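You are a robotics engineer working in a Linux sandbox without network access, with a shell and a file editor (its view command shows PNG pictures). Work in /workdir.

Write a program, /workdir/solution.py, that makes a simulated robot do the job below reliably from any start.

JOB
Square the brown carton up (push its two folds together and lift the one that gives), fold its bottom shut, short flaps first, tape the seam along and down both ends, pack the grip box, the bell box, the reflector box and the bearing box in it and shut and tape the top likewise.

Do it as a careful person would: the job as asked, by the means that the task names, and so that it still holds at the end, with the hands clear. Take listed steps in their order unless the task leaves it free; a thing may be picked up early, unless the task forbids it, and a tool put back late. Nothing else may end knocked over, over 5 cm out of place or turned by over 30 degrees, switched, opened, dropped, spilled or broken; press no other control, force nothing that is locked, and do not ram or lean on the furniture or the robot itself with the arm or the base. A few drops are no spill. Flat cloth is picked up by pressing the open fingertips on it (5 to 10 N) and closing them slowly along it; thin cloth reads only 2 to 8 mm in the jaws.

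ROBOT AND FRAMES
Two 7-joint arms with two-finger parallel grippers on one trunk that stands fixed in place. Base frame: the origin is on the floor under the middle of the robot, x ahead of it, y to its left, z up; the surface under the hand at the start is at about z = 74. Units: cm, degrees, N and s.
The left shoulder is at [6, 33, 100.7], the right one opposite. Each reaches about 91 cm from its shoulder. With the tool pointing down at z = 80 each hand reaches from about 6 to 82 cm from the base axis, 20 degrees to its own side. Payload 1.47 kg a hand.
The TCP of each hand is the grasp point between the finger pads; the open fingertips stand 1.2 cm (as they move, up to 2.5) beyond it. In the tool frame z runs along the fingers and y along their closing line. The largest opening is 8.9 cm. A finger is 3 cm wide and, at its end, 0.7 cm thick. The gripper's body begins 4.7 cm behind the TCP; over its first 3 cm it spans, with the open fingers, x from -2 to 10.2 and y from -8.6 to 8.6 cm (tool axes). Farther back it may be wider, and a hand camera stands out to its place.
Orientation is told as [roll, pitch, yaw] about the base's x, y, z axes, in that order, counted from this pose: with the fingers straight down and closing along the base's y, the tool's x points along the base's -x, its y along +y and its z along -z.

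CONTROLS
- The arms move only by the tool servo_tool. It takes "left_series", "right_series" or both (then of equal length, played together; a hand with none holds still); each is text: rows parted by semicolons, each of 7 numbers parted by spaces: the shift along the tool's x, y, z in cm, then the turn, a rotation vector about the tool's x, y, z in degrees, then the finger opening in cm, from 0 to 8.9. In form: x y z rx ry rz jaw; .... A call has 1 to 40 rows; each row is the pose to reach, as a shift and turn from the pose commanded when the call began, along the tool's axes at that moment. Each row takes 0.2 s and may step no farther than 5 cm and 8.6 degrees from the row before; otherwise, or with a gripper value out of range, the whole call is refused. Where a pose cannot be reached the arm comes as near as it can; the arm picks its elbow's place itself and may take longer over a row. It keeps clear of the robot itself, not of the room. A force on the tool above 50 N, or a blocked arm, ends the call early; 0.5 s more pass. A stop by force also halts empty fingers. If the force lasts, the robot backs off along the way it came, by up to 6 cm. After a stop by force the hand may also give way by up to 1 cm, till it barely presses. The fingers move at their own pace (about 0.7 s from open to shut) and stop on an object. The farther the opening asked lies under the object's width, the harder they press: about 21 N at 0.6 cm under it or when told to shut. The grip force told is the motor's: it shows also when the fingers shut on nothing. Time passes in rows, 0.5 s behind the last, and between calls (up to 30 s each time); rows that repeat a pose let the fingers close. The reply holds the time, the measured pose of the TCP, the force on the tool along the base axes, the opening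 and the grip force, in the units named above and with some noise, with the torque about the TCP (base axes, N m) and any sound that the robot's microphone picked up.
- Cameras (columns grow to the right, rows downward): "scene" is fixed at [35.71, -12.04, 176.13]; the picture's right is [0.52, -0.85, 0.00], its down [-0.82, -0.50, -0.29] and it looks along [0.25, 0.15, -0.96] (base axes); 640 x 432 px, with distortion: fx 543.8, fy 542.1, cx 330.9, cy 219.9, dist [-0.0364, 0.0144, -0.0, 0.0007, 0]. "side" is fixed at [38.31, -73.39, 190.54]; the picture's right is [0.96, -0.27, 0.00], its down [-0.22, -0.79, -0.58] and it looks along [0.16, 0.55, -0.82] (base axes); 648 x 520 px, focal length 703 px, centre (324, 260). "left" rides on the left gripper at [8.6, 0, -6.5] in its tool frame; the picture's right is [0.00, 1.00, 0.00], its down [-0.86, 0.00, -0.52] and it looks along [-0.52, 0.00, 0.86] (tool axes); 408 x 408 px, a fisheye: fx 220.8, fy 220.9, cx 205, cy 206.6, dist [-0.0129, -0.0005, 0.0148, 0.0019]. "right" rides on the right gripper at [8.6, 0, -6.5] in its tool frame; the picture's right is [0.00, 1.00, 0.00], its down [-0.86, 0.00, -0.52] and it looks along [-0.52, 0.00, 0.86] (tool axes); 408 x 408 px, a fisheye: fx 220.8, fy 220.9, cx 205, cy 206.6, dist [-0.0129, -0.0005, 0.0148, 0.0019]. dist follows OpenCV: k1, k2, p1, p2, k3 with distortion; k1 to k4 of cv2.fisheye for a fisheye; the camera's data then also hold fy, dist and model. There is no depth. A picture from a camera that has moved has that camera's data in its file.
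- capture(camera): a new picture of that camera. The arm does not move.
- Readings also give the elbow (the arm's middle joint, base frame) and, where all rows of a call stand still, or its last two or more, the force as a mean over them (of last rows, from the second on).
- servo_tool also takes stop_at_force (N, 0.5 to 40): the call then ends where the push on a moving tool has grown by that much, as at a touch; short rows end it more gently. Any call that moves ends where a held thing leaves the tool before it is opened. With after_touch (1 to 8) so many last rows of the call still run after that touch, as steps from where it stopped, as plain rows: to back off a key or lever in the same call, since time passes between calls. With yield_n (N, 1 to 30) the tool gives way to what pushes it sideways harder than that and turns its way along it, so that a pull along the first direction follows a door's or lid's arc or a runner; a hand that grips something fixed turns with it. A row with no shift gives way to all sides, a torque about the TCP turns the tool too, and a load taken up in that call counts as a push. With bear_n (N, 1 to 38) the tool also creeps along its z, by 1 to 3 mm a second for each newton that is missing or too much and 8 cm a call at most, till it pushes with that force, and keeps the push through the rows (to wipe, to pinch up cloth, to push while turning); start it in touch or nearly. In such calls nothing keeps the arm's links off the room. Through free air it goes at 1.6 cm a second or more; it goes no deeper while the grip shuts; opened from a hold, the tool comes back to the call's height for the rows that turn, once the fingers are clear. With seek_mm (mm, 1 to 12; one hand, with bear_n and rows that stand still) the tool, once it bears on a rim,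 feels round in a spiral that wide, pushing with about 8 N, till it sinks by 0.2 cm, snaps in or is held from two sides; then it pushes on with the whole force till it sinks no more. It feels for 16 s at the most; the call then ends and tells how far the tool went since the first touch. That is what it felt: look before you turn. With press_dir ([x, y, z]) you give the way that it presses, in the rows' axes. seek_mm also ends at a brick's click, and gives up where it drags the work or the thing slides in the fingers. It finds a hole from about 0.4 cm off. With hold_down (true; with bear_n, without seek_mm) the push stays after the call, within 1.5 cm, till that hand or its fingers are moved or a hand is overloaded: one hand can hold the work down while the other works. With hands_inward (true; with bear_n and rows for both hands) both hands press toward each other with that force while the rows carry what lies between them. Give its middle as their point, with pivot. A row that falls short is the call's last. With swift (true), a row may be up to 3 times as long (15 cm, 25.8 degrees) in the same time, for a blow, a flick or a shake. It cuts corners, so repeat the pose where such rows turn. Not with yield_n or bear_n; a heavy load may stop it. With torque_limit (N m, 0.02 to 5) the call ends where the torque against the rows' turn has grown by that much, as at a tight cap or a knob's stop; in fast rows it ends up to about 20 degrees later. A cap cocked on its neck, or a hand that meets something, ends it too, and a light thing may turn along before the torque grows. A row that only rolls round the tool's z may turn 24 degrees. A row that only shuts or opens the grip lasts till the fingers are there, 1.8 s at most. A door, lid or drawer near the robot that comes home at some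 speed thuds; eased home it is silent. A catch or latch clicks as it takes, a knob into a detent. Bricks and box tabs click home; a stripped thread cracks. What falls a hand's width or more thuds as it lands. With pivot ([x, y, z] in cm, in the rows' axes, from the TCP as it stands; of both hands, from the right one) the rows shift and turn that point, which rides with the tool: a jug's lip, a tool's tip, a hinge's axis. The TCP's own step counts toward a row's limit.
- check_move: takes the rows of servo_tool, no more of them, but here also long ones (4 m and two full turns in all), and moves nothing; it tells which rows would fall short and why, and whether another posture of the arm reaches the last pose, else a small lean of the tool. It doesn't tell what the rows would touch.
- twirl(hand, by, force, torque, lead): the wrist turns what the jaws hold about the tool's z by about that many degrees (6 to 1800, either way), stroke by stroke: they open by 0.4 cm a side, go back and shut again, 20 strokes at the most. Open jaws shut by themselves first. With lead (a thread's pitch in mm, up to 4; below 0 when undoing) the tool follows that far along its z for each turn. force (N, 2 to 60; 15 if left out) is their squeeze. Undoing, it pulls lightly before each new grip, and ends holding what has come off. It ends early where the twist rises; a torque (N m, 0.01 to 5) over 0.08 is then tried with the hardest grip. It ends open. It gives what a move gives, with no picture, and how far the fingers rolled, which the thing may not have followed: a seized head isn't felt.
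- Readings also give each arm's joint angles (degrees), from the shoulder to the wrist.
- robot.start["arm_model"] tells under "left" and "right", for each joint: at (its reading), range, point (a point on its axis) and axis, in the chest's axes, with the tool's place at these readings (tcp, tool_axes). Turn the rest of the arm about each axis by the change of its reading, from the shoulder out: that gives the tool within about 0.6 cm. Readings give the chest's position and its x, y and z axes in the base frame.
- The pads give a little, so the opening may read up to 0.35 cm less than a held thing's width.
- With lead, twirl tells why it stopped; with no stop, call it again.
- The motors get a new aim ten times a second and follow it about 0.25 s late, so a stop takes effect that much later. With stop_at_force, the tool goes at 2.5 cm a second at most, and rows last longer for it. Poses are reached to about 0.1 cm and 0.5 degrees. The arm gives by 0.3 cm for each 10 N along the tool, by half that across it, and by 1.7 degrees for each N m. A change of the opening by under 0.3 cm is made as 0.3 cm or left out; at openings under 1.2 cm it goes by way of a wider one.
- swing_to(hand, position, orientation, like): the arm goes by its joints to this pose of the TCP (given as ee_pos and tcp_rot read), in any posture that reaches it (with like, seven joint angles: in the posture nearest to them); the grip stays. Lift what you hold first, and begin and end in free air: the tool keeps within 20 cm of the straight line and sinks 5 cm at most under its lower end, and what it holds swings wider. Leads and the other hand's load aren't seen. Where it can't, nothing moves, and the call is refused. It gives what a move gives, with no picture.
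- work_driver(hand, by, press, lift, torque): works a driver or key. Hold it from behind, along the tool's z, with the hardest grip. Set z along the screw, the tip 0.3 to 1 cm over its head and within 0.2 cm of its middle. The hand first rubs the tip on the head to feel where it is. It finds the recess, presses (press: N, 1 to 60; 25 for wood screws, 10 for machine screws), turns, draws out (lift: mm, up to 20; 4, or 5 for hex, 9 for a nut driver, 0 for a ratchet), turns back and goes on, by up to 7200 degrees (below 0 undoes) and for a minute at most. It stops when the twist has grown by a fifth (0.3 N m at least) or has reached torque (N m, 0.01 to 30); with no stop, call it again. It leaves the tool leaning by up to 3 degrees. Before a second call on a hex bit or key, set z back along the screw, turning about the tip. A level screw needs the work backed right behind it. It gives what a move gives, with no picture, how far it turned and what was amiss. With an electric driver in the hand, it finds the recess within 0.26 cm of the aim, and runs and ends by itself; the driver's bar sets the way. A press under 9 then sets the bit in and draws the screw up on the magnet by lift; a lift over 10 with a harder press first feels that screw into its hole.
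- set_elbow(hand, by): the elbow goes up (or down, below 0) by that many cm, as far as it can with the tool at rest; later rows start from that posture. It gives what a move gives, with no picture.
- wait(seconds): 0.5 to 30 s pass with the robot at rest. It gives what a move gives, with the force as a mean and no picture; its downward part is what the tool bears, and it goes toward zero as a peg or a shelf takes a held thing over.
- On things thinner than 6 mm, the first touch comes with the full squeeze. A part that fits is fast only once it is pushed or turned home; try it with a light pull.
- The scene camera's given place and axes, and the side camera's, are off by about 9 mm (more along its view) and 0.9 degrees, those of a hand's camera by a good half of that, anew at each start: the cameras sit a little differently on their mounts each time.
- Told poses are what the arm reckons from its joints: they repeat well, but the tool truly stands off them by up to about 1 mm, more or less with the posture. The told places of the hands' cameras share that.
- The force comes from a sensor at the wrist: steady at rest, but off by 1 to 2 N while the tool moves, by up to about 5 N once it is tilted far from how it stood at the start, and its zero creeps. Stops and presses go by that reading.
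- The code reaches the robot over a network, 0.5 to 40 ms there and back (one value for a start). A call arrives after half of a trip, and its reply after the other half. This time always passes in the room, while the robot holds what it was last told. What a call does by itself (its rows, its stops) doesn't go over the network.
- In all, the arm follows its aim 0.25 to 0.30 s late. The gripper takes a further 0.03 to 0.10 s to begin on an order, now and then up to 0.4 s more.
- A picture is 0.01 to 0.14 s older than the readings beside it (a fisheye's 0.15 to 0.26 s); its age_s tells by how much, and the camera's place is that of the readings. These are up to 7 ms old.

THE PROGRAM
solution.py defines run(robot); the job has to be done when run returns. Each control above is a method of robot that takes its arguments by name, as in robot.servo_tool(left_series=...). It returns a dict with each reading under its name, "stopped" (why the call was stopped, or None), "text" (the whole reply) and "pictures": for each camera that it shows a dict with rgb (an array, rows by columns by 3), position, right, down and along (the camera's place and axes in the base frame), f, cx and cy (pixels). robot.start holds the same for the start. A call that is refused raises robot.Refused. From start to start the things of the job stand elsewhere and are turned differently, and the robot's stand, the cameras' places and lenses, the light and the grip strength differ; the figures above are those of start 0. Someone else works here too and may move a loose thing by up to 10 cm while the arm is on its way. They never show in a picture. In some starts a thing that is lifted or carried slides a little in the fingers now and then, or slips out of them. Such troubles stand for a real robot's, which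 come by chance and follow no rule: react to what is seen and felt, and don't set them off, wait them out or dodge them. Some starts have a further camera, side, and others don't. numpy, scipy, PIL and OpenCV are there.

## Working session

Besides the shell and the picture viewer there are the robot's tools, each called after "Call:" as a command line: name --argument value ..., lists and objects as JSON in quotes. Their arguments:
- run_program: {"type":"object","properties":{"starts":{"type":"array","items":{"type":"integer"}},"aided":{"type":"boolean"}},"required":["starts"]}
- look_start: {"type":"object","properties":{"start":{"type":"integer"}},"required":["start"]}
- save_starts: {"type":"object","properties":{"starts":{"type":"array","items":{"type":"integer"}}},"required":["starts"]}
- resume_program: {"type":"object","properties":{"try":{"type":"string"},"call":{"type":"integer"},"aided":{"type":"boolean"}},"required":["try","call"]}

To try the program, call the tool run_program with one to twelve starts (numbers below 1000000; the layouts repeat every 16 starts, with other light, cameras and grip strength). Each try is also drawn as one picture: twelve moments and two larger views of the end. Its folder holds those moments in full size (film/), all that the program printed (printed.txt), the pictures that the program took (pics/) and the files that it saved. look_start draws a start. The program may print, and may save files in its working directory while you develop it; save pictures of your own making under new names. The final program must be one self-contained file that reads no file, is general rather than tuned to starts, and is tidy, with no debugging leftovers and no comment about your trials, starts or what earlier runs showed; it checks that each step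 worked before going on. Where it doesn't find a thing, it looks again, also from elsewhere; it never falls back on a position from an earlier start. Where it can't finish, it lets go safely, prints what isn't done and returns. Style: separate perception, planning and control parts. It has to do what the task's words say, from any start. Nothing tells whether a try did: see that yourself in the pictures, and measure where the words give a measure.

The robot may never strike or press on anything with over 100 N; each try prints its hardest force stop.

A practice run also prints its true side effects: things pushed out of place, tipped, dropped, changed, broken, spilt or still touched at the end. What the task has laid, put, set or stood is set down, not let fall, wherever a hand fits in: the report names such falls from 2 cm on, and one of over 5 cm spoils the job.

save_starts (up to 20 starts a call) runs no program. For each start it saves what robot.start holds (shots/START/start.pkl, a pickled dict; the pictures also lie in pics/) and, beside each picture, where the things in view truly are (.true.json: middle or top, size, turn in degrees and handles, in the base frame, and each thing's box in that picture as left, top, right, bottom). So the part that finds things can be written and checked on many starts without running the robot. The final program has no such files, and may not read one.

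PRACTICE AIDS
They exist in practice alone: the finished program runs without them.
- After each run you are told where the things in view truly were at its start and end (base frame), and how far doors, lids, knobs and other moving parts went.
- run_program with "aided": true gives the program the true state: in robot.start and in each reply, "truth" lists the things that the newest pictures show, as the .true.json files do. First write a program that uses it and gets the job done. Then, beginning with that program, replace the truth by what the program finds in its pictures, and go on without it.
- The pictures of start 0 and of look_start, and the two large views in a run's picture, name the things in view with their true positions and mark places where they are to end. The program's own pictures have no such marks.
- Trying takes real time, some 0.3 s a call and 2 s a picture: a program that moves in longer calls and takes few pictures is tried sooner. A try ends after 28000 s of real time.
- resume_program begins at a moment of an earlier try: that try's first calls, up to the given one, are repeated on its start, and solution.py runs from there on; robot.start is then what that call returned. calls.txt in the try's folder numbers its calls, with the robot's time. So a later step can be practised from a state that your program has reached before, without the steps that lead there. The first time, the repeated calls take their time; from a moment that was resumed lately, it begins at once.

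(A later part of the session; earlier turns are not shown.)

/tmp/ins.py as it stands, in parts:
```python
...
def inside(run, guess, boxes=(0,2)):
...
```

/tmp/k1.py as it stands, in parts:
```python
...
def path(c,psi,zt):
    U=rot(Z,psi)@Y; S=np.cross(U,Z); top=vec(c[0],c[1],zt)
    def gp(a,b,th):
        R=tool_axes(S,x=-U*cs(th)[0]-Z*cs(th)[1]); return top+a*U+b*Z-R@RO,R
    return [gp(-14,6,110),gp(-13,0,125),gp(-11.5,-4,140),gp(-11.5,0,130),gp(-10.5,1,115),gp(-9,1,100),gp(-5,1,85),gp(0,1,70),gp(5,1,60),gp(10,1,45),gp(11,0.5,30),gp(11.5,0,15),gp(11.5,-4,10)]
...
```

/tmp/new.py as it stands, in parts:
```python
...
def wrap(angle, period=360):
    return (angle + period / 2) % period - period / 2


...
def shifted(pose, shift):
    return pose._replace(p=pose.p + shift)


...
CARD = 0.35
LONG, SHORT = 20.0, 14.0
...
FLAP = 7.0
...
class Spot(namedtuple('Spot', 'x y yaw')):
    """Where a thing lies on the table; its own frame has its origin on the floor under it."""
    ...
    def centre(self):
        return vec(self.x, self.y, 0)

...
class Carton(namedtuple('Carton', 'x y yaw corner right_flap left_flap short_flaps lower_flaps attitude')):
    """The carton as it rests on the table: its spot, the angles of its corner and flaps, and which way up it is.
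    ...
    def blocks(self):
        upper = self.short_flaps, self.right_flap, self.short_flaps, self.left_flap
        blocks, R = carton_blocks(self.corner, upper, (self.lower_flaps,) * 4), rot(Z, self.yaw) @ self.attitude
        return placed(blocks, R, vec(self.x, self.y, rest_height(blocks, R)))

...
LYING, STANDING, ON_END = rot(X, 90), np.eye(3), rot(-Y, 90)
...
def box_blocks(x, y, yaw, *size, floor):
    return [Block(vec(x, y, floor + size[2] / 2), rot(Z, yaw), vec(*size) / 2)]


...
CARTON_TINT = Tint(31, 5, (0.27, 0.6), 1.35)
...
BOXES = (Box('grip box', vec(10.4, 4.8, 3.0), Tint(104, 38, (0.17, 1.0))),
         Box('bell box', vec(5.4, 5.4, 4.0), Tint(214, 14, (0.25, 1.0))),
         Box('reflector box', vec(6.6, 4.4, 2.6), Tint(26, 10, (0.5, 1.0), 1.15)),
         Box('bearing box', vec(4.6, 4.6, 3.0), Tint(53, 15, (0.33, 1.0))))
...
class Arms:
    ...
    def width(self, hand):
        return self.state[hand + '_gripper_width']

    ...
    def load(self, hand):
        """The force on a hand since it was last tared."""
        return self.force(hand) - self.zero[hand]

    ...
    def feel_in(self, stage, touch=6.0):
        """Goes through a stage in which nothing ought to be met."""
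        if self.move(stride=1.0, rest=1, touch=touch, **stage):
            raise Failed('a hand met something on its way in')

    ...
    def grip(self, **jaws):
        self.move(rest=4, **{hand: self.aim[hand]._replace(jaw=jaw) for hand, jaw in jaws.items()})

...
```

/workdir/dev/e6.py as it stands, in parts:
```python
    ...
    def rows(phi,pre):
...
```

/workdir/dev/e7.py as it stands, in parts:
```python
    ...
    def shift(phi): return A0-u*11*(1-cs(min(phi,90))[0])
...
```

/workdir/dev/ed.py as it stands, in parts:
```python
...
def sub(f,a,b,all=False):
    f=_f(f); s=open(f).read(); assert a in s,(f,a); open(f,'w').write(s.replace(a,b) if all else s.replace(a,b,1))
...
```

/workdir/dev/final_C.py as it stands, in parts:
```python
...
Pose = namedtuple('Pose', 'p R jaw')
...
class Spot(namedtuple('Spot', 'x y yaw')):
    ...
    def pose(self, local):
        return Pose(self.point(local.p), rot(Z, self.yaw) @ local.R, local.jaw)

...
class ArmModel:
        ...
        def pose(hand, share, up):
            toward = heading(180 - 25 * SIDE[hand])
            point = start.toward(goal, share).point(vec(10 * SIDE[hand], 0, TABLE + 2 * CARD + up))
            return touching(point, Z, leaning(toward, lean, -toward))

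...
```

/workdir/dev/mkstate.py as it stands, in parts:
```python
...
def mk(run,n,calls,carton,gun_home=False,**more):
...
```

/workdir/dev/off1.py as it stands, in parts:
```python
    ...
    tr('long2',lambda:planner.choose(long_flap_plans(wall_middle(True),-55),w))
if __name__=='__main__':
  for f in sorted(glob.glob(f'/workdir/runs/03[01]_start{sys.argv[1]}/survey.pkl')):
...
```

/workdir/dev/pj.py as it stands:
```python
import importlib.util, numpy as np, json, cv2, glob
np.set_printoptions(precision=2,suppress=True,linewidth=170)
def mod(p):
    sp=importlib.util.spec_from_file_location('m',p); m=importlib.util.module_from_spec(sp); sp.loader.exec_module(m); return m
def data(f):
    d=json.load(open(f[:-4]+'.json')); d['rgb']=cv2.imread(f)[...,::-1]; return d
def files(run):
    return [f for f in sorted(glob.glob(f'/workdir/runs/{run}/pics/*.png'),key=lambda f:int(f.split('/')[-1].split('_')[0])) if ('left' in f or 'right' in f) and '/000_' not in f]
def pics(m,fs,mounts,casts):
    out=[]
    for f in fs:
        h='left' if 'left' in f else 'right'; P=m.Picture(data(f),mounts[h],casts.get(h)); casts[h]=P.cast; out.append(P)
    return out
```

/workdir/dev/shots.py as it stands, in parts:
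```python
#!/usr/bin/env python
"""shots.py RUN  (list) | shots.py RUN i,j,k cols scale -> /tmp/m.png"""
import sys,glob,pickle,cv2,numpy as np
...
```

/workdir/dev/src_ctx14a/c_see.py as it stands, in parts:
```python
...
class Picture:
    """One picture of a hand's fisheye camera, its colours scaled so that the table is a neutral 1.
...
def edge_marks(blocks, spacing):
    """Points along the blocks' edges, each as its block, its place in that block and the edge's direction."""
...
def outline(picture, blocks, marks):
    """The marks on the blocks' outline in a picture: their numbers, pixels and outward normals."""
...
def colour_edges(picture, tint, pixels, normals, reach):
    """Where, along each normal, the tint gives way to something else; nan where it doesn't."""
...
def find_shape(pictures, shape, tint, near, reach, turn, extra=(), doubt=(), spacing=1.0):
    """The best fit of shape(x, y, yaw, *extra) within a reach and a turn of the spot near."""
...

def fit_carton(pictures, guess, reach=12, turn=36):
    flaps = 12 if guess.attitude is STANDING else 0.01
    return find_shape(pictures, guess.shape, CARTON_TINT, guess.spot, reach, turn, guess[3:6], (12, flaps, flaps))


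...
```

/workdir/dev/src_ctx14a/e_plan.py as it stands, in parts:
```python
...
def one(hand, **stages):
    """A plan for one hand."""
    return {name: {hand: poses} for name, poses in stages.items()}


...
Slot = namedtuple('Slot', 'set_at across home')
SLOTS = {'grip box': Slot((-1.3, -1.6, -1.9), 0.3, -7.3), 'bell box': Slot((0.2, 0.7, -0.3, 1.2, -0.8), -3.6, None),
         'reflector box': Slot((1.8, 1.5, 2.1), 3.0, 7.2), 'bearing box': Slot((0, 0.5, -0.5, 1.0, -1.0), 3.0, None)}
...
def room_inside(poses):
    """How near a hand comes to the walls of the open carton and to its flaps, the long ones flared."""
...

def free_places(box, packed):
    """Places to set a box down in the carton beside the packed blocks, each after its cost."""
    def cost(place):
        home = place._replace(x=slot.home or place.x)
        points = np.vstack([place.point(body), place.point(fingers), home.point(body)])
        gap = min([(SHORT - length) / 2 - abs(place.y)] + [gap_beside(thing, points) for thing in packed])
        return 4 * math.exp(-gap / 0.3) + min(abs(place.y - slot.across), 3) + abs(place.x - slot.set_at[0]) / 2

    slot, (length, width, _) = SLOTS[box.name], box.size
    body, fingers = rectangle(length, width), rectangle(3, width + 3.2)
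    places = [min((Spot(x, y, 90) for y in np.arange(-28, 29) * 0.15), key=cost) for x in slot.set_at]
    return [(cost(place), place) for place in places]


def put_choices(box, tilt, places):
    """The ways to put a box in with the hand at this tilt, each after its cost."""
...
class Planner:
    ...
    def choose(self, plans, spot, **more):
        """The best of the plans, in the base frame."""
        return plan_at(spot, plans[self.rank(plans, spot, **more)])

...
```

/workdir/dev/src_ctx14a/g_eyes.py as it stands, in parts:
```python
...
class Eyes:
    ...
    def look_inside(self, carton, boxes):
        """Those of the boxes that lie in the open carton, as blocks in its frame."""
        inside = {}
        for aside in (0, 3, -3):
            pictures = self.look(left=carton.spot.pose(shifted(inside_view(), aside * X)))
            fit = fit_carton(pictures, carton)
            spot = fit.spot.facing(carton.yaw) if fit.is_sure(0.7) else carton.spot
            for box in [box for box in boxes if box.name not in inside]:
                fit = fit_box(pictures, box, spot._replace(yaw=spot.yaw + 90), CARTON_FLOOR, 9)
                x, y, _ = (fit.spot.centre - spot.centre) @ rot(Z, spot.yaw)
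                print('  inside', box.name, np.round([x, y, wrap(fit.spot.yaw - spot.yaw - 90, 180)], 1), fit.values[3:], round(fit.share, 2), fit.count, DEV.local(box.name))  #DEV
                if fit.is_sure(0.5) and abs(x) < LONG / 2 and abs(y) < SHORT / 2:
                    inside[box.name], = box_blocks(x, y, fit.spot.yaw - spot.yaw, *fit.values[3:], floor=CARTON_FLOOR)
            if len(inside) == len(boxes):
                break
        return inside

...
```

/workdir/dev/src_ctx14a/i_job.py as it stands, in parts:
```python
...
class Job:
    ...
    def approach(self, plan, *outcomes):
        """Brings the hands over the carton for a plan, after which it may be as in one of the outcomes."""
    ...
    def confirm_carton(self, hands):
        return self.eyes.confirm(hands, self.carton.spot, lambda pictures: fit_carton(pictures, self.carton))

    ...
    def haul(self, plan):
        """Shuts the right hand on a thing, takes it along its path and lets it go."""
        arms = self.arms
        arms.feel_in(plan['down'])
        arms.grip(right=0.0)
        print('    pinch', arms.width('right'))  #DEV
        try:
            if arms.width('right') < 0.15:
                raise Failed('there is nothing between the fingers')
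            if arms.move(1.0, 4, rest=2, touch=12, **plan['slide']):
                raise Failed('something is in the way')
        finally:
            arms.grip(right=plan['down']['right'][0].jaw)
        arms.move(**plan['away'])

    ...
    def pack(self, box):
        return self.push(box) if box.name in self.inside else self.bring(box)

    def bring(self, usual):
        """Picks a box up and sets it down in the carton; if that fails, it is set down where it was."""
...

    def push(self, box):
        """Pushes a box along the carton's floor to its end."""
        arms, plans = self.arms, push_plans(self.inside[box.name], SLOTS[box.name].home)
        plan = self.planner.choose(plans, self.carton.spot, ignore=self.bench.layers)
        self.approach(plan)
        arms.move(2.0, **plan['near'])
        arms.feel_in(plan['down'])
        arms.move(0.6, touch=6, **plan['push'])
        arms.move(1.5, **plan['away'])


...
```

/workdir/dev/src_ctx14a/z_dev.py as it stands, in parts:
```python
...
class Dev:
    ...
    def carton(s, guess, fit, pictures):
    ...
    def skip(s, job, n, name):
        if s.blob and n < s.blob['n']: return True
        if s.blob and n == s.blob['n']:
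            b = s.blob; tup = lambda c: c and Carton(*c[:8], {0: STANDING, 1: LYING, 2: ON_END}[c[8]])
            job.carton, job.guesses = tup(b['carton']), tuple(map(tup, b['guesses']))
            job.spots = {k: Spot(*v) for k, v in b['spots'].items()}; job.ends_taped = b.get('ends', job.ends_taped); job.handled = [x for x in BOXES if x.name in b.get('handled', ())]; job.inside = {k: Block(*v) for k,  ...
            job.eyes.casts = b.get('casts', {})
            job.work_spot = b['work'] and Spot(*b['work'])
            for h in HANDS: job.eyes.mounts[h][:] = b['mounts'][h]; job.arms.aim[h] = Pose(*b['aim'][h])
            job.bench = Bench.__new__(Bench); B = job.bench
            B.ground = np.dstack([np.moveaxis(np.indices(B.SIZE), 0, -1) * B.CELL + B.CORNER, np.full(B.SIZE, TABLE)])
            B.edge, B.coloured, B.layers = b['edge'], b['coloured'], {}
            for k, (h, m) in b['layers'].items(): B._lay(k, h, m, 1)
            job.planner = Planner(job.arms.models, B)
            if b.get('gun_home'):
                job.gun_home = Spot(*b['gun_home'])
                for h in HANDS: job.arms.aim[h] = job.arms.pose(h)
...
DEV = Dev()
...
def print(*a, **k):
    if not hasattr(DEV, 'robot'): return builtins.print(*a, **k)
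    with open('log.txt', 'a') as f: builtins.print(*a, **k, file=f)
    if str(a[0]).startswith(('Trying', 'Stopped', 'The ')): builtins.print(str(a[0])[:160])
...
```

```bash
cd /workdir; cat > /tmp/e1.py <<'EOF'
exec(open('/workdir/dev/ed.py').read())
sub('e_plan.py', "Slot((-1.3, -1.6, -1.9), 0.3, -7.3)", "Slot((-1.7, -1.4, -2.0), 0.3, -7.3)")
sub('e_plan.py', '''def free_places(box, packed):''', '''def is_sunk(thing, home):
    """Whether a box, given as its block, lies in the recess between the short bottom flaps, or all but does."""
    return np.sign(home) * thing.centre[0] + thing.half[1] < LONG / 2 - FLAP + 0.4


def reseat_plans(box, thing):
    """Lifts a box, given as its block, out of that recess and onto the flap along which it is to be pushed."""
    def plan(put):
        (rest,), rise, (inside, above) = (put[name]['left'] for name in ('set', 'rise', 'away'))
        back, wide = (thing.centre[0] - goal.x) * X, box.size[1] + 1.7
        down = [shifted(pose, back - CARD * Z)._replace(jaw=wide) for pose in (inside, rest)]
        return one('left', over=[above], down=down, slide=[shifted(rest, back + Z), shifted(rest, Z), rest],
                   away=[rest._replace(jaw=inside.jaw), *rise, inside, above])

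    box, goal = box._replace(size=2 * thing.half), Spot(SLOTS[box.name].set_at[-1], thing.centre[1], 90)
    choices = [choice for tilt in range(0, 29, 4) for choice in put_choices(box, tilt, [(0, goal)])]
    return [plan(put) for _, put in sorted(choices, key=lambda choice: choice[0])]


def free_places(box, packed):''')
sub('i_job.py', '''        """Shuts the right hand on a thing, takes it along its path and lets it go."""
        arms = self.arms
        arms.feel_in(plan['down'])
        arms.grip(right=0.0)
        print('    pinch', arms.width('right'))  #DEV
        try:
            if arms.width('right') < 0.15:''', '''        """Shuts a hand on a thing, takes it along its path and lets it go."""
        arms, (hand,) = self.arms, plan['down']
        arms.feel_in(plan['down'])
        arms.grip(**{hand: 0.0})
        print('    pinch', arms.width(hand))  #DEV
        try:
            if arms.width(hand) < 0.15:''')
sub('i_job.py', "arms.grip(right=plan['down']['right'][0].jaw)", "arms.grip(**{hand: plan['away'][hand][0].jaw})")
sub('i_job.py', '''        return self.push(box) if box.name in self.inside else self.bring(box)
''', '''        if box.name not in self.inside:
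            return self.bring(box)
        return self.reseat(box) if is_sunk(self.inside[box.name], SLOTS[box.name].home) else self.push(box)
''')
sub('i_job.py', '''    def push(self, box):''', '''    def reseat(self, box):
        plan = self.planner.choose(reseat_plans(box, self.inside[box.name]), self.carton.spot, ignore=self.bench.layers)
        self.approach(plan)
        self.haul(plan)

    def push(self, box):''')
EOF
python /tmp/e1.py; cd /workdir; python dev/mk3.py final out=/tmp/new.py; cat > /tmp/mk.py <<'EOF'
exec(open('/workdir/dev/mkstate.py').read())
mk('070_start112',9,352,(54.3,-14.1,197,90,-57,-57,0,90,0),handled=['grip box'])
EOF
python /tmp/mk.py; python - <<'EOF'
import sys; sys.path.insert(0,'/workdir/dev')
from pj import *
m=mod('/tmp/new.py')
for b,x,y in ((0,-0.5,0.3),(2,0.3,3.0)):
    t,=m.box_blocks(x,y,90,*m.BOXES[b].size,floor=m.CARTON_FLOOR)
    ps=m.reseat_plans(m.BOXES[b],t); print(len(ps), m.is_sunk(t,m.SLOTS[m.BOXES[b].name].home))
    for p in ps[:3]+ps[-1:]: print([round(m.room_inside(p[k]['left']),2) for k in ('down','slide')], round(m.room_inside(p['away']['left'][:3]),2))
EOF
python dev/mk3.py from=070_start112:9 stop=13; grep -n "job.arms.aim\[h\] = job.arms.pose" dev/src/z_dev.py
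```

```text
ok 2441 lines
Spot(x=np.float64(53.326684810699184), y=np.float64(-49.318105285546594), yaw=np.float64(7.6388510018718145))
12 True
[np.float64(0.56), np.float64(0.85)] 0.58
[np.float64(0.43), np.float64(0.71)] 0.58
[np.float64(0.62), np.float64(0.9)] 0.9
[np.float64(-0.29), np.float64(-0.01)] -0.01
15 True
[np.float64(1.16), np.float64(1.44)] 1.16
[np.float64(0.34), np.float64(0.62)] 0.61
[np.float64(1.13), np.float64(1.41)] 0.61
[np.float64(-0.45), np.float64(-0.16)] -0.26
try 070_start112 call 352
ok 2602 lines
85:                for h in HANDS: job.arms.aim[h] = job.arms.pose(h)
```

```bash
cd /workdir; cat > /tmp/e1.py <<'EOF'
exec(open('/workdir/dev/ed.py').read())
sub('z_dev.py', "job.arms.aim[h] = Pose(*b['aim'][h])", "job.arms.aim[h] = Pose(*b['aim'][h]) if b['aim'][h][0].any() else job.arms.pose(h)")
EOF
python /tmp/e1.py; cd /workdir; python dev/mk3.py from=070_start112:9 stop=13
```

```text
try 070_start112 call 352
ok 2602 lines
```

Call:
resume_program --try "070_start112" --call 352 --aided true

```text
start 112: the program ran to its end; ended at 1281 s after 294 calls; force stops 0; side effects: none; picture: runs/071_start112/film.png
truly, at the start (base frame, cm): grip box middle [62.0, 15.3, 75.9], turned 177.0 degrees; brown carton inside top [59.3, -15.4, 81.3], turned -87.0 degrees; bell box middle [62.7, 28.3, 76.4], turned 177.0 degrees; reflector box middle [53.4, 28.8, 75.7], turned 177.0 degrees; bearing box middle [52.8, 16.3, 75.9], turned 177.0 degrees; black spares tray middle [57.8, 21.1, 74.7], turned 177.0 degrees; brown carton left bottom flap middle [55.4, -12.6, 74.8], turned to 0.0 degrees (shut 90.0, open 0.0); brown carton front bottom flap middle [55.2, -15.6, 74.2], turned to 0.0 degrees (shut 90.0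, open 0.0); brown carton back bottom flap middle [55.9, -29.6, 75.1], turned to 0.0 degrees (shut 90.0, open 0.0); brown carton left wall middle [63.4, -12.2, 74.8], turned to 2.0 degrees (shut 90.0, open 0.0); brown carton right bottom flap middle [56.4, -32.6, 74.4], turned to -0.0 degrees (shut 90.0, open 0.0)
truly, at the end (base frame, cm): brown carton middle [57.2, -21.2, 79.0], turned -164.0 degrees; grip box middle [62.3, -12.6, 76.2], turned -166.0 degrees; brown carton inside top [55.2, -14.3, 74.8], turned -164.0 degrees; bell box middle [53.7, -10.9, 76.3], turned 106.0 degrees; reflector box middle [48.9, -19.3, 76.0], turned -162.0 degrees; bearing box middle [55.9, -17.2, 75.9], turned 106.0 degrees; brown carton right top flap middle [45.3, -17.1, 87.0], turned to 0.1 degrees (shut 90.0, open 0.0); brown carton front top flap middle [58.0, -24.1, 85.7], turned to -58.7 degrees (shut 90.0, open 0.0); brown carton left top flap middle [64.9, -11.5, 87.0], turned to 0.0 degrees (shut 90.0, open 0.0); brown carton right wall middle [45.3, -17.1, 79.0], turned to 88.9 degrees (shut 90.0, open 0.0); brown carton back top flap middle [52.1, -4.5, 85.6], turned to -59.1 degrees (shut 90.0, open 0.0); black spares tray middle [57.8, 21.1, 74.7], turned 177.0 degrees; brown carton back wall middle [53.0, -7.4, 79.0], turned to 91.1 degrees (shut 90.0, open 0.0); brown carton right bottom flap middle [48.7, -16.1, 74.6], turned to 89.9 degrees (shut 90.0, open 0.0); brown carton front bottom flap middle [56.2, -17.7, 74.2], turned to 90.2 degrees (shut 90.0, open 0.0); brown carton left wall middle [64.9, -11.5, 79.0], turned to 88.9 degrees (shut 90.0, open 0.0)
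truly, parts that move: brown carton left bottom flap turns from 90 (shut) to 0 (open) degrees: 0 at the start, 0 to 149.2 on the way, 89.9 at the end; brown carton front bottom flap turns from 90 (shut) to 0 (open) degrees: 0 at the start, -0.3 to 90.4 on the way, 90.2 at the end; brown carton back bottom flap turns from 90 (shut) to 0 (open) degrees: 0 at the start, 0 to 90.4 on the way, 90 at the end; brown carton left wall turns from 90 (shut) to 0 (open) degrees: 2 at the start, 2 to 135 on the way, 88.9 at the end; brown carton right bottom flap turns from 90 (shut) to 0 (open) degrees: -0 at the start, -0 to 142.4 on the way, 89.9 at the end; brown carton back wall turns from 90 (shut) to 0 (open) degrees: 178 at the start, 45 to 178 on the way, 91.1 at the end; brown carton right top flap turns from 90 (shut) to 0 (open) degrees: -0 at the start, -0 to 0.1 on the way, 0.1 at the end; brown carton back top flap turns from 90 (shut) to 0 (open) degrees: 0 at the start, -100.1 to 1 on the way, -59.1 at the end
Trying to pack the reflector box: it is not between the fingers.
Trying to pack the reflector box: it has been moved.
Trying to pack the bearing box: it has been moved.
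Trying to pack the bearing box: it has been moved.
The carton is packed and taped.
```

```bash
cd /workdir; grep -v "^     \[\|^  carton\|costs" runs/071_start112/log.txt | cut -c1-170 | head -120
```

```text
=== 9 pack the grip box: call 352 clock 726.4 cpu 1
     TRUE [54.9, -14.4, 74.8] -164.0 bbf=90 btf=-59 bw=91 fbf=90 ftf=-59 lbf=90 ltf=0 lw=89 rbf=90 rtf=0 rw=89
  inside grip box [ 0.1 -0.  -0.1] [10.4  4.8  3. ] 0.98 63 TRUE [-0.07  0.12  1.1 ] tilt 0
  confirm [-0.5  0.1  0.1] 0.8 60
    pinch 4.71
     TRUE [54.9, -14.4, 74.8] -164.0 bbf=90 btf=-59 bw=91 fbf=90 ftf=-59 lbf=90 ltf=0 lw=89 rbf=90 rtf=0 rw=89
  inside grip box [-1.4 -0.1 -0. ] [10.4  4.8  3. ] 0.97 74 TRUE [-1.72  0.18  1.3 ] tilt 6
  confirm [-0.9  0.2 -0.3] 0.81 52
     TRUE [55.2, -14.3, 74.8] -164.0 bbf=90 btf=-59 bw=91 fbf=90 ftf=-59 lbf=90 ltf=0 lw=89 rbf=90 rtf=0 rw=89
  inside grip box [-7.2  0.1 -1.6] [10.4  4.8  3. ] 0.95 70 TRUE [-7.29  0.32  1.4 ] tilt 0
=== 10 pack the bell box: call 399 clock 811.7 cpu 6
  find bell box [62.8 27.9 87.2  5.4  5.4  4. ] 0.98 59 TRUE [62.7, 28.3, 76.4] 177.0 tilt 0
  confirm [-0.4 -0.   0. ] 0.85 51
    width 5.39
    width 5.39
    width 5.39
  confirm [-0.3  0.3 -0.2] 0.72 70
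    stop: stopped in row 8 (left hand): the force on the tool changed by as much as was asked; the commanded pose now lies on the row's line, as far along as the tool got
    set [0.08 0.   0.18]
    width 5.39
     TRUE [55.2, -14.3, 74.8] -164.0 bbf=90 btf=-59 bw=91 fbf=90 ftf=-59 lbf=90 ltf=0 lw=89 rbf=90 rtf=0 rw=89
  inside grip box [-7.1  0.1 -1.7] [10.4  4.8  3. ] 0.96 71 TRUE [-7.29  0.32  1.4 ] tilt 0
  inside bell box [ 0.6 -3.9  0.1] [5.4 5.4 4. ] 0.97 58 TRUE [ 0.5  -3.68  1.5 ] tilt 0
=== 11 pack the reflector box: call 428 clock 860.1 cpu 8
  find reflector box [ 53.4  28.4 -92.8   6.6   4.4   2.6] 0.9 52 TRUE [53.4, 28.8, 75.7] 177.0 tilt 0
  confirm [-0.1  0.3  0.3] 0.8 48
    width 0.0
Trying to pack the reflector box: it is not between the fingers.
     in <lambda>:2061 > pack:2409 > bring:2425 > check_grip:2447 call 440
     TRUE [55.2, -14.3, 74.8] -164.0 bbf=90 btf=-59 bw=91 fbf=90 ftf=-59 lbf=90 ltf=0 lw=89 rbf=90 rtf=0 rw=89
  inside grip box [-7.4  0.5 -1.9] [10.4  4.8  3. ] 0.96 71 TRUE [-7.29  0.32  1.4 ] tilt 0
  inside bell box [ 0.4 -3.5 89.8] [5.4 5.4 4. ] 0.97 58 TRUE [ 0.5  -3.68  1.5 ] tilt 0
  find reflector box [ 60.8  23.3 -80.3   6.6   4.4   2.6] 0.9 52 TRUE [60.9, 23.6, 75.7] -171.0 tilt 0
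  confirm [-0.2  0.2 -0.6] 0.79 49
    width 4.31
    width 4.31
    width 4.31
  confirm [-2.1 -0.6 -0.1] 0.88 45
Trying to pack the reflector box: it has been moved.
     in <lambda>:2061 > pack:2409 > bring:2431 > confirm_carton:2118 > confirm:1889 call 470
     TRUE [55.2, -14.3, 74.8] -164.0 bbf=90 btf=-59 bw=91 fbf=90 ftf=-59 lbf=90 ltf=0 lw=89 rbf=90 rtf=0 rw=89
  inside grip box [-7.1  0.1 -1.8] [10.4  4.8  3. ] 0.97 72 TRUE [-7.29  0.32  1.4 ] tilt 0
  inside bell box [ 0.7 -3.8  0. ] [5.4 5.4 4. ] 0.97 58 TRUE [ 0.5  -3.68  1.5 ] tilt 0
  inside reflector box [ 6.8 -9.2 84. ] [6.6 4.4 2.6] 0.02 1 TRUE [-15.54 -34.97   0.9 ] tilt 0
  inside reflector box [ 9.  -6.4 47.8] [4.4 2.6 6.6] 0.02 1 TRUE [-15.54 -34.97   0.9 ] tilt 0
  inside reflector box [  5.9 -10.7   0.5] [6.6 4.4 2.6] 0.02 1 TRUE [-15.54 -34.97   0.9 ] tilt 0
  find reflector box [ 60.6  23.2 -80.4   6.6   4.4   2.6] 0.9 52 TRUE [60.5, 23.6, 75.7] -171.0 tilt 0
  confirm [-0.3  0.3 -0. ] 0.8 48
    width 4.31
    width 4.31
    width 4.31
  confirm [0.  0.2 0.2] 0.8 51
    stop: stopped in row 8 (left hand): the force on the tool changed by as much as was asked; the commanded pose now lies on the row's line, as far along as the tool got
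    set [-0.01  0.06  0.02]
    width 4.31
     TRUE [55.2, -14.3, 74.8] -164.0 bbf=90 btf=-59 bw=91 fbf=90 ftf=-59 lbf=90 ltf=0 lw=89 rbf=90 rtf=0 rw=89
  inside grip box [-7.1  0.1 -1.6] [10.4  4.8  3. ] 0.97 72 TRUE [-7.29  0.32  1.4 ] tilt 0
  inside bell box [ 0.7 -3.9  0.1] [5.4 5.4 4. ] 0.98 59 TRUE [ 0.5  -3.68  1.5 ] tilt 0
  inside reflector box [1.6 2.5 0.4] [6.6 4.4 2.6] 0.79 41 TRUE [1.55 2.88 1.1 ] tilt 5
  confirm [-1.4 -0.2 -0.2] 0.79 44
     TRUE [55.2, -14.3, 74.8] -164.0 bbf=90 btf=-59 bw=91 fbf=90 ftf=-59 lbf=90 ltf=0 lw=89 rbf=90 rtf=0 rw=89
  inside grip box [-7.1  0.1 -1.7] [10.4  4.8  3. ] 0.99 73 TRUE [-7.29  0.32  1.4 ] tilt 0
  inside bell box [ 0.7 -3.9 89.8] [5.4 5.4 4. ] 0.92 55 TRUE [ 0.5  -3.68  1.5 ] tilt 0
  inside reflector box [7.6 2.8 1.7] [6.6 4.4 2.6] 0.84 61 TRUE [7.43 3.07 1.2 ] tilt 0
=== 12 pack the bearing box: call 538 clock 1072.6 cpu 19
  find bearing box [52.8 15.9 -2.5  4.6  4.6  3. ] 1.0 52 TRUE [52.8, 16.3, 75.9] 177.0 tilt 0
  confirm [ 0.  -0.  -0.3] 0.92 48
    width 4.59
    width 4.59
    width 4.59
  confirm [-1.7 -0.5 -0.2] 0.88 45
    stop: stopped in row 4 (left hand): the force on the tool changed by as much as was asked; the commanded pose now lies on the row's line, as far along as the tool got
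Trying to pack the bearing box: it has been moved.
     in <lambda>:2061 > pack:2409 > bring:2431 > confirm_carton:2118 > confirm:1889 call 555
     TRUE [55.2, -14.3, 74.8] -164.0 bbf=90 btf=-59 bw=91 fbf=90 ftf=-59 lbf=90 ltf=0 lw=89 rbf=90 rtf=0 rw=89
  inside grip box [-7.1  0.  -1.7] [10.4  4.8  3. ] 0.97 72 TRUE [-7.29  0.32  1.4 ] tilt 0
  inside bell box [ 0.6 -4.  89.9] [5.4 5.4 4. ] 0.92 55 TRUE [ 0.5  -3.68  1.5 ] tilt 0
  inside reflector box [7.6 2.7 1.4] [6.6 4.4 2.6] 0.81 59 TRUE [7.43 3.07 1.2 ] tilt 0
  inside bearing box [0. 0. 0.] [4.6 4.6 3. ] 0.0 0 TRUE [ -5.99 -29.6    1.1 ] tilt 0
  inside bearing box [-1.6  0.1 -2. ] [4.6 4.6 3. ] 0.19 10 TRUE [ -5.99 -29.6    1.1 ] tilt 0
  inside bearing box [-8.2  3.8 87.6] [4.6 3.  4.6] 0.04 2 TRUE [ -5.99 -29.6    1.1 ] tilt 0
  find bearing box [52.9 15.4 -2.7  4.6  4.6  3. ] 1.0 52 TRUE [52.8, 15.8, 75.9] 177.0 tilt 0
  confirm [ 0.  -0.   0.2] 0.94 49
    width 4.59
    width 4.59
    width 4.59
  confirm [-1.8 -0.4 -0.1] 0.88 45
Trying to pack the bearing box: it has been moved.
     in <lambda>:2061 > pack:2409 > bring:2431 > confirm_carton:2118 > confirm:1889 call 593
     TRUE [55.2, -14.3, 74.8] -164.0 bbf=90 btf=-59 bw=91 fbf=90 ftf=-59 lbf=90 ltf=0 lw=89 rbf=90 rtf=0 rw=89
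  inside grip box [-7.1  0.2 -1.7] [10.4  4.8  3. ] 0.96 71 TRUE [-7.29  0.32  1.4 ] tilt 0
  inside bell box [ 0.7 -3.8 89.9] [5.4 5.4 4. ] 0.97 58 TRUE [ 0.5  -3.68  1.5 ] tilt 0
  inside reflector box [7.6 2.9 1.9] [6.6 4.4 2.6] 0.86 63 TRUE [7.43 3.07 1.2 ] tilt 0
  inside bearing box [0. 0. 0.] [4.6 4.6 3. ] 0.0 0 TRUE [ -5.95 -29.09   1.1 ] tilt 0
  inside bearing box [-1.8  0.1 -2.2] [4.6 4.6 3. ] 0.19 10 TRUE [ -5.95 -29.09   1.1 ] tilt 0
  inside bearing box [-8.2  3.8 86.2] [4.6 3.  4.6] 0.04 2 TRUE [ -5.95 -29.09   1.1 ] tilt 0
  find bearing box [53.  14.8 -2.7  4.6  4.6  3. ] 1.0 52 TRUE [52.9, 15.3, 75.9] 177.0 tilt 0
  confirm [ 0.   0.  -0.1] 1.0 52
    width 4.59
    width 4.59
    width 4.59
  confirm [-0.   0.2  0.1] 0.8 52
    stop: stopped in row 8 (left hand): the force on the tool changed by as much as was asked; the commanded pose now lies on the row's line, as far along as the tool got
    set [-0.02 -0.02 -0.4 ]
    width 4.59
     TRUE [55.2, -14.3, 74.8] -164.0 bbf=90 btf=-59 bw=91 fbf=90 ftf=-59 lbf=90 ltf=0 lw=89 rbf=90 rtf=0 rw=89
  inside grip box [-7.4  0.5 -1.9] [10.4  4.8  3. ] 0.96 71 TRUE [-7.29  0.32  1.4 ] tilt 0
  inside bell box [ 0.4 -3.5 89.6] [5.4 5.4 4. ] 0.97 58 TRUE [ 0.5  -3.68  1.5 ] tilt 0
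  inside reflector box [7.4 3.1 1.5] [6.6 4.4 2.6] 0.84 61 TRUE [7.43 3.07 1.2 ] tilt 0
  inside bearing box [ 0.1  3.1 89.5] [4.6 4.6 3. ] 1.0 53 TRUE [0.13 2.98 1.1 ] tilt 0
The carton is packed and taped.
```

```bash
cd /workdir; sed -n 161,200p dev/src/c_see.py; cat > /tmp/cf.py <<'EOF'
import sys; sys.path.insert(0,'/workdir/dev')
from pj import *
import pickle
m=mod('/tmp/new.py')
def shots(run):
    f=open(f'/workdir/runs/{run}/shots.pkl','rb'); out=[]
    while True:
        try: out.append(pickle.load(f))
        except EOFError: return out
def pic(s,cast=None):
    d=dict(s[2]); d['rgb']=cv2.imdecode(d['rgb'],1)[...,::-1]; return m.Picture(d,s[3],cast)
def draw(P,c):
    im=np.clip(P.rgb*120,0,255).astype(np.uint8)[...,::-1].copy(); blocks=c.blocks()
    keep,px,n=m.outline(P,blocks,m.edge_marks(blocks,0.7)); off=m.colour_edges(P,m.CARTON_TINT,px,n,4)
    for p,o in zip(px,off): cv2.circle(im,tuple(np.round(p).astype(int).tolist()),1,(0,255,0) if abs(o)<1.3 else (255,0,255),-1)
    return im
if __name__=='__main__':
    S=shots('071_start112'); cast=pic([s for s in S if s[1]=='left'][0]).cast
    c=m.Carton(55.2,-14.3,196,91,-59,-59,0,90,m.STANDING); rows=[[],[]]
    for s in S:
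        if s[0] in (470,555,593) or s[0] in range(480,500):
            if s[1]!='left': continue
            P=pic(s,cast); fit=m.fit_carton([P],c); print(s[0],fit)
            if s[0] in (470,555): 
                rows[0].append(draw(P,c)); rows[1].append(draw(P,m.Carton(*fit.values,*c[6:])))
    cv2.imwrite('/tmp/m.png',np.vstack([np.hstack(r) for r in rows]))
EOF
python /tmp/cf.py
```

```text
def fit_outline(pictures, shape, tint, start, doubt, mounts=(), spacing=1.0):
    """Fits shape(*values) to the tint's edges in the pictures; doubt says how sure each start value is.

    The cameras' mounts that are named are corrected along with it.
    """
    size = len(start)
    prior = np.r_[start, 0.0, np.zeros(6 * len(mounts))]
    doubt = np.r_[doubt, 0.4, np.tile([0.6] * 3 + [0.6] * 3, len(mounts))]
    values = np.concatenate([prior[:size + 1], *mounts])
    marks = edge_marks(shape(*start), spacing)

    def misses(values, seen):
        for i, mount in enumerate(mounts):
            mount[:] = values[size + 1 + 6 * i:][:6]
        points = block_points(shape(*values[:size]), *marks[:2])
        return np.concatenate([((picture.project(points[keep]) - edges) * normals).sum(1) + values[size]
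                               for picture, keep, edges, normals in seen])

    for reach in (14, 10, 7, 5, 4, 3, 3):
        blocks, seen, total = shape(*values[:size]), [], 0
        for picture in pictures:
            keep, pixels, normals = outline(picture, blocks, marks)
            offsets = colour_edges(picture, tint, pixels, normals, reach)
            found = np.isfinite(offsets)
            seen.append((picture, keep[found], (pixels + offsets[:, None] * normals)[found], normals[found]))
            total += len(keep)
        slope = np.column_stack([misses(values + 0.01 * step, seen) for step in np.eye(len(values))])
        miss = misses(values, seen)
        slope = (slope - miss[:, None]) / 0.01
        change = np.zeros(len(values))
        for _ in range(4):
            weight = 0.5 / (1 + ((miss + slope @ change) / (reach / 4)) ** 2)
            change = np.linalg.solve(slope.T * weight @ slope + np.diag(doubt ** -2),
                                     (prior - values) / doubt ** 2 - slope.T * weight @ miss)
        values = values + change
        miss = misses(values, seen)
    count = int((np.abs(miss) < 1.3).sum())
    return Fit(values[:size], count / max(total, 1), count)


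483 Fit(values=array([ 54.81, -14.25, 196.87,  91.05, -64.84, -70.29]), share=0.6619718309859155, count=47)
487 Fit(values=array([ 54.8 , -14.17, 196.15,  89.29, -65.9 , -71.98]), share=0.6956521739130435, count=48)
491 Fit(values=array([ 54.46, -14.41, 197.13,  89.  , -63.73, -71.18]), share=0.6323529411764706, count=43)
495 Fit(values=array([ 55.39, -14.37, 196.42,  89.02, -59.  , -59.  ]), share=1.0, count=61)
499 Fit(values=array([ 55.12, -14.19, 196.14,  87.52, -59.  , -59.  ]), share=1.0, count=29)Traceback (most recent call last):
  File "/tmp/cf.py", line 26, in <module>
    cv2.imwrite('/tmp/m.png',np.vstack([np.hstack(r) for r in rows]))
                                        ~~~~~~~~~^^^
    return _nx.concatenate(arrs, 1, dtype=dtype, casting=casting)
           ~~~~~~~~~~~~~~~^^^^^^^^^^^^^^^^^^^^^^^^^^^^^^^^^^^^^^^
ValueError: need at least one array to concatenate
```

View /tmp/m.png

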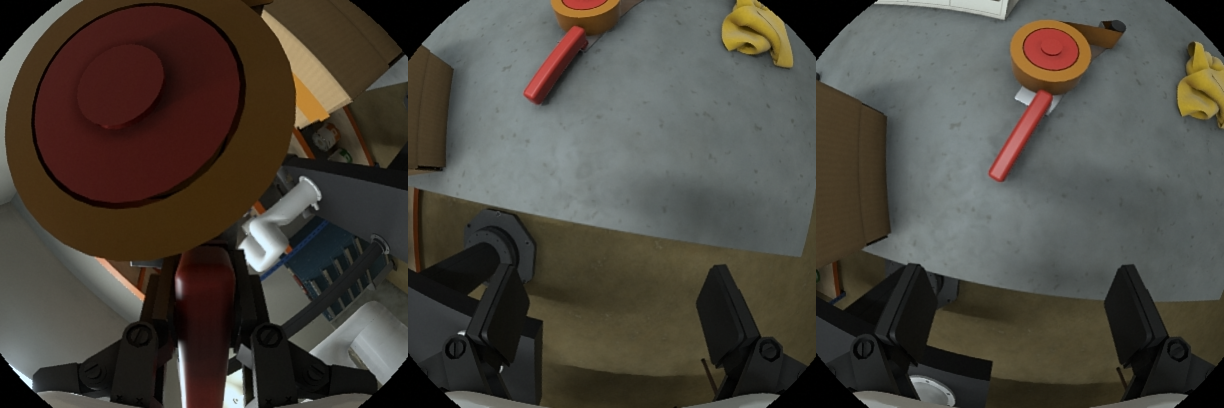

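```bash
cd /workdir; cat > /tmp/cf2.py <<'EOF'
exec(open('/tmp/cf.py').read().split("if __name__")[0])
S=shots('071_start112'); cast=pic([s for s in S if s[1]=='left'][0]).cast
c=m.Carton(55.2,-14.3,196,91,-59,-59,0,90,m.STANDING); rows=[[],[]]
for s in S:
    if s[1]!='left' or s[4][2]>8.5 and False: continue
    if not (455<s[0]<470 or 548<s[0]<555 or 586<s[0]<593): continue
    P=pic(s,cast); fit=m.fit_carton([P],c); print(s[0],np.round(s[4][0]),s[4][2],fit)
    if abs(s[4][0][1]+14)<8 and s[0]<560:
        rows[0].append(draw(P,c)); rows[1].append(draw(P,m.Carton(*fit.values,*c[6:])))
cv2.imwrite('/tmp/m.png',np.vstack([np.hstack(r) for r in rows]))
EOF
python /tmp/cf2.py
```

```text
457 [42. 30. 97.] 8.8 Fit(values=array([ 54.94, -14.58, 196.25,  90.61, -59.  , -59.  ]), share=0.9782608695652174, count=45)
461 [61. 24. 96.] 6.11 Fit(values=array([ 55.21, -14.23, 196.2 ,  87.22, -59.  , -59.  ]), share=1.0, count=28)
467 [ 54. -17.  96.] 4.31 Fit(values=array([ 53.25, -14.95, 196.15,  74.6 , -64.39, -59.  ]), share=0.8823529411764706, count=45)
552 [ 55. -17.  97.] 4.59 Fit(values=array([ 53.49, -14.9 , 196.12,  76.47, -63.4 , -59.  ]), share=0.8823529411764706, count=45)
590 [ 56. -17.  97.] 4.59 Fit(values=array([ 53.36, -14.89, 196.23,  75.98, -64.25, -59.  ]), share=0.8627450980392157, count=44)
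```

View /tmp/m.png

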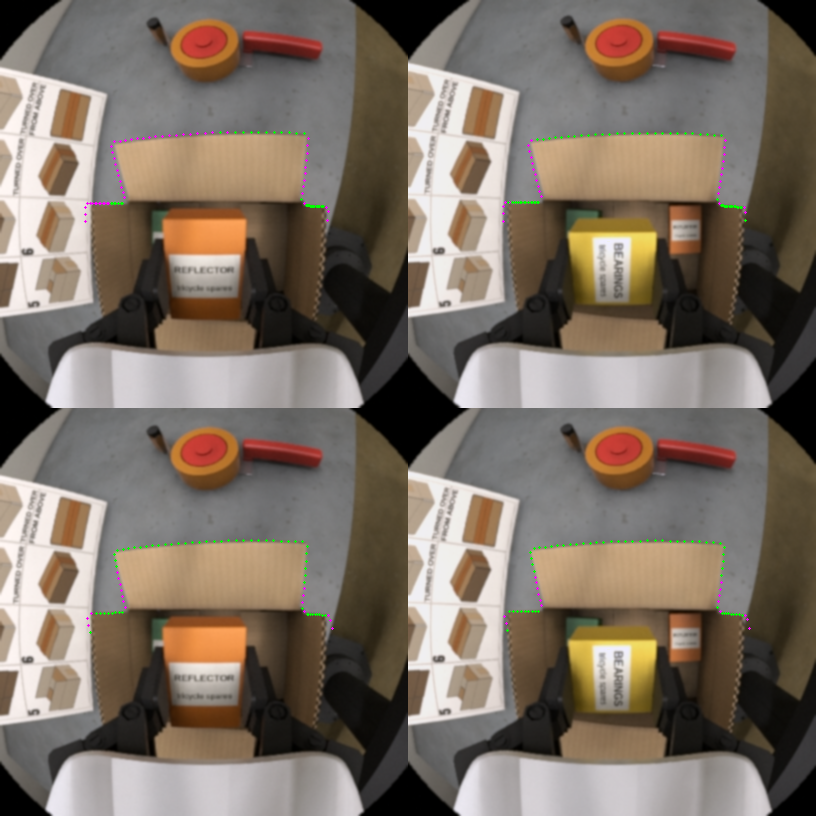

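```bash
cd /workdir; cat > /tmp/e1.py <<'EOF'
exec(open('/workdir/dev/ed.py').read())
sub('c_see.py', '''def fit_carton(pictures, guess, reach=12, turn=36):
    flaps = 12 if guess.attitude is STANDING else 0.01
    return find_shape(pictures, guess.shape, CARTON_TINT, guess.spot, reach, turn, guess[3:6], (12, flaps, flaps))
''', '''def fit_carton(pictures, guess, reach=12, turn=36, shear=12):
    flaps = 12 if guess.attitude is STANDING else 0.01
    return find_shape(pictures, guess.shape, CARTON_TINT, guess.spot, reach, turn, guess[3:6], (shear, flaps, flaps))


def refit_carton(pictures, carton):
    """Fits a carton whose corner is known; in a close view, a change of that could pass for a shift."""
    return fit_carton(pictures, carton, shear=0.7)
''')
sub('g_eyes.py', "fit = fit_carton(pictures, carton)\n", "fit = refit_carton(pictures, carton)\n")
sub('i_job.py', "lambda pictures: fit_carton(pictures, self.carton)", "lambda pictures: refit_carton(pictures, self.carton)")
EOF
python /tmp/e1.py; cd /workdir; python dev/mk3.py final out=/tmp/new.py; ls -la runs/0[45]*/shots.pkl | awk '$5>15000000{print $9}' | paste -sd' '
cat > /tmp/cf3.py <<'EOF'
exec(open('/tmp/cf.py').read().split("if __name__")[0])
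for run in sys.argv[1:]:
    S=shots(run); cast=pic([s for s in S if s[1]=='left'][0]).cast; E=[]
    for s in S:
        T={t['name']:t for t in s[5]}; i=T.get('brown carton inside'); f=T.get('brown carton front top flap')
        if s[1]!='left' or not i or not f or f['now']>-50 or s[4][2]>6: continue
        p=i.get('top') or i.get('centre')
        if np.linalg.norm(s[4][0][:2]-p[:2])>12: continue
        c=m.Carton(p[0],p[1],180+m.wrap(i['yaw'],180),90,-58,-58,0,90,m.STANDING)
        P=pic(s,cast); a,b=m.fit_carton([P],c),m.refit_carton([P],c)
        E.append([a.values[0]-p[0],a.values[1]-p[1],a.share,b.values[0]-p[0],b.values[1]-p[1],b.values[2]-c.yaw,b.share])
    E=np.array(E)
    if len(E): print(run,len(E),'old x',E[:,0].round(1),'new x',E[:,3].round(1),'new y max %.1f yaw %.1f share min %.2f/%.2f'%(abs(E[:,4]).max(),abs(E[:,5]).max(),E[:,2].min(),E[:,6].min()),flush=True)
EOF
(echo 071_start112; ls -la runs/0[45]*/shots.pkl | awk '$5>15000000{print $9}' | cut -d/ -f2 | tail -13) | xargs -P 2 -n 7 python /tmp/cf3.py
```

```text
ok 2446 lines
runs/044_start27/shots.pkl runs/044_start29/shots.pkl runs/044_start32/shots.pkl runs/044_start33/shots.pkl runs/044_start34/shots.pkl runs/044_start37/shots.pkl runs/044_start44/shots.pkl runs/050_start49/shots.pkl runs/050_start50/shots.pkl runs/050_start51/shots.pkl runs/050_start52/shots.pkl runs/050_start53/shots.pkl runs/050_start54/shots.pkl runs/050_start55/shots.pkl runs/050_start56/shots.pkl runs/050_start57/shots.pkl runs/050_start58/shots.pkl runs/050_start60/shots.pkl runs/050_start62/shots.pkl runs/051_start48/shots.pkl runs/051_start61/shots.pkl runs/051_start63/shots.pkl runs/051_start65/shots.pkl runs/051_start66/shots.pkl runs/051_start68/shots.pkl runs/051_start69/shots.pkl runs/051_start70/shots.pkl runs/051_start71/shots.pkl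 runs/051_start73/shots.pkl runs/051_start76/shots.pkl runs/059_start89/shots.pkl
051_start68 6 old x [-0.3 -0.2 -0.3 -0.3 -0.  -0.1] new x [-0.1 -0.1 -0.3 -0.1 -0.1 -0.1] new y max 0.2 yaw 0.2 share min 0.76/0.75
051_start69 6 old x [-0.2 -0.2 -0.2 -0.1 -0.2 -0.1] new x [-0.1 -0.1 -0.2 -0.1 -0.  -0. ] new y max 0.1 yaw 0.1 share min 0.87/0.87
051_start70 6 old x [-0.5 -0.5 -0.4 -0.4 -0.6 -0.3] new x [-0.2 -0.2 -0.4 -0.2 -0.1 -0.1] new y max 0.1 yaw 0.4 share min 0.79/0.78
071_start112 9 old x [-0.6 -1.  -0.4 -2.  -0.   0.5 -1.8 -1.9 -1.8] new x [-0.3 -0.1 -0.3 -0.  -0.  -0.1 -0.  -0.   0. ] new y max 0.2 yaw 0.4 share min 0.72/0.68
050_start62 6 old x [-0.2 -0.1 -0.1 -0.2  0.  -0.2] new x [-0.   0.1 -0.1  0.   0.1 -0. ] new y max 0.3 yaw 0.5 share min 0.75/0.79
051_start61 6 old x [-0.3 -0.4 -0.3  0.  -0.1 -0. ] new x [-0.1 -0.1 -0.3 -0.  -0.  -0.1] new y max 0.2 yaw 1.1 share min 0.85/0.85
051_start63 6 old x [-0.2 -0.2 -0.1 -0.1 -0.   0.2] new x [-0.  -0.  -0.1  0.1  0.   0.1] new y max 0.3 yaw 0.9 share min 0.71/0.69
051_start71 6 old x [-0.4 -0.2 -0.3 -0.6 -0.6 -0.1] new x [-0.2 -0.1 -0.3 -0.3 -0.1 -0.2] new y max 0.3 yaw 0.5 share min 0.63/0.67
051_start65 6 old x [-0.6 -0.5 -0.4 -0.4 -0.4 -0.1] new x [-0.4 -0.2 -0.3 -0.1 -0.1 -0.2] new y max 0.1 yaw 0.2 share min 0.85/0.84
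051_start73 6 old x [-0.3 -0.4 -0.3 -0.1 -0.3 -0.3] new x [-0.1 -0.2 -0.3 -0.2 -0.2 -0.2] new y max 0.2 yaw 0.2 share min 0.75/0.73
051_start66 6 old x [-0.2 -0.2 -0.2 -0.1 -0.   0. ] new x [-0.   0.  -0.1  0.   0.1  0.1] new y max 0.1 yaw 0.2 share min 0.86/0.82
051_start76 6 old x [-0.3 -0.3 -0.3 -0.3 -0.3 -0.3] new x [-0.1 -0.  -0.2 -0.  -0.   0. ] new y max 0.1 yaw 0.8 share min 0.83/0.84
```

```bash
cd /workdir; sed -i 's/Slot((-1.7, -1.4, -2.0), 0.3, -7.3)/Slot((-1.6, -1.3, -1.9), 0.3, -7.3)/' dev/src/e_plan.py; python dev/mk3.py final; awk 'length>120' solution.py | wc -l; grep -c DEV solution.py; cp solution.py dev/final_D.py; rm -rf dev/src_ctx14b; cp -r dev/src dev/src_ctx14b; python -c "import solution"
```

```text
ok 2446 lines
0
0
```

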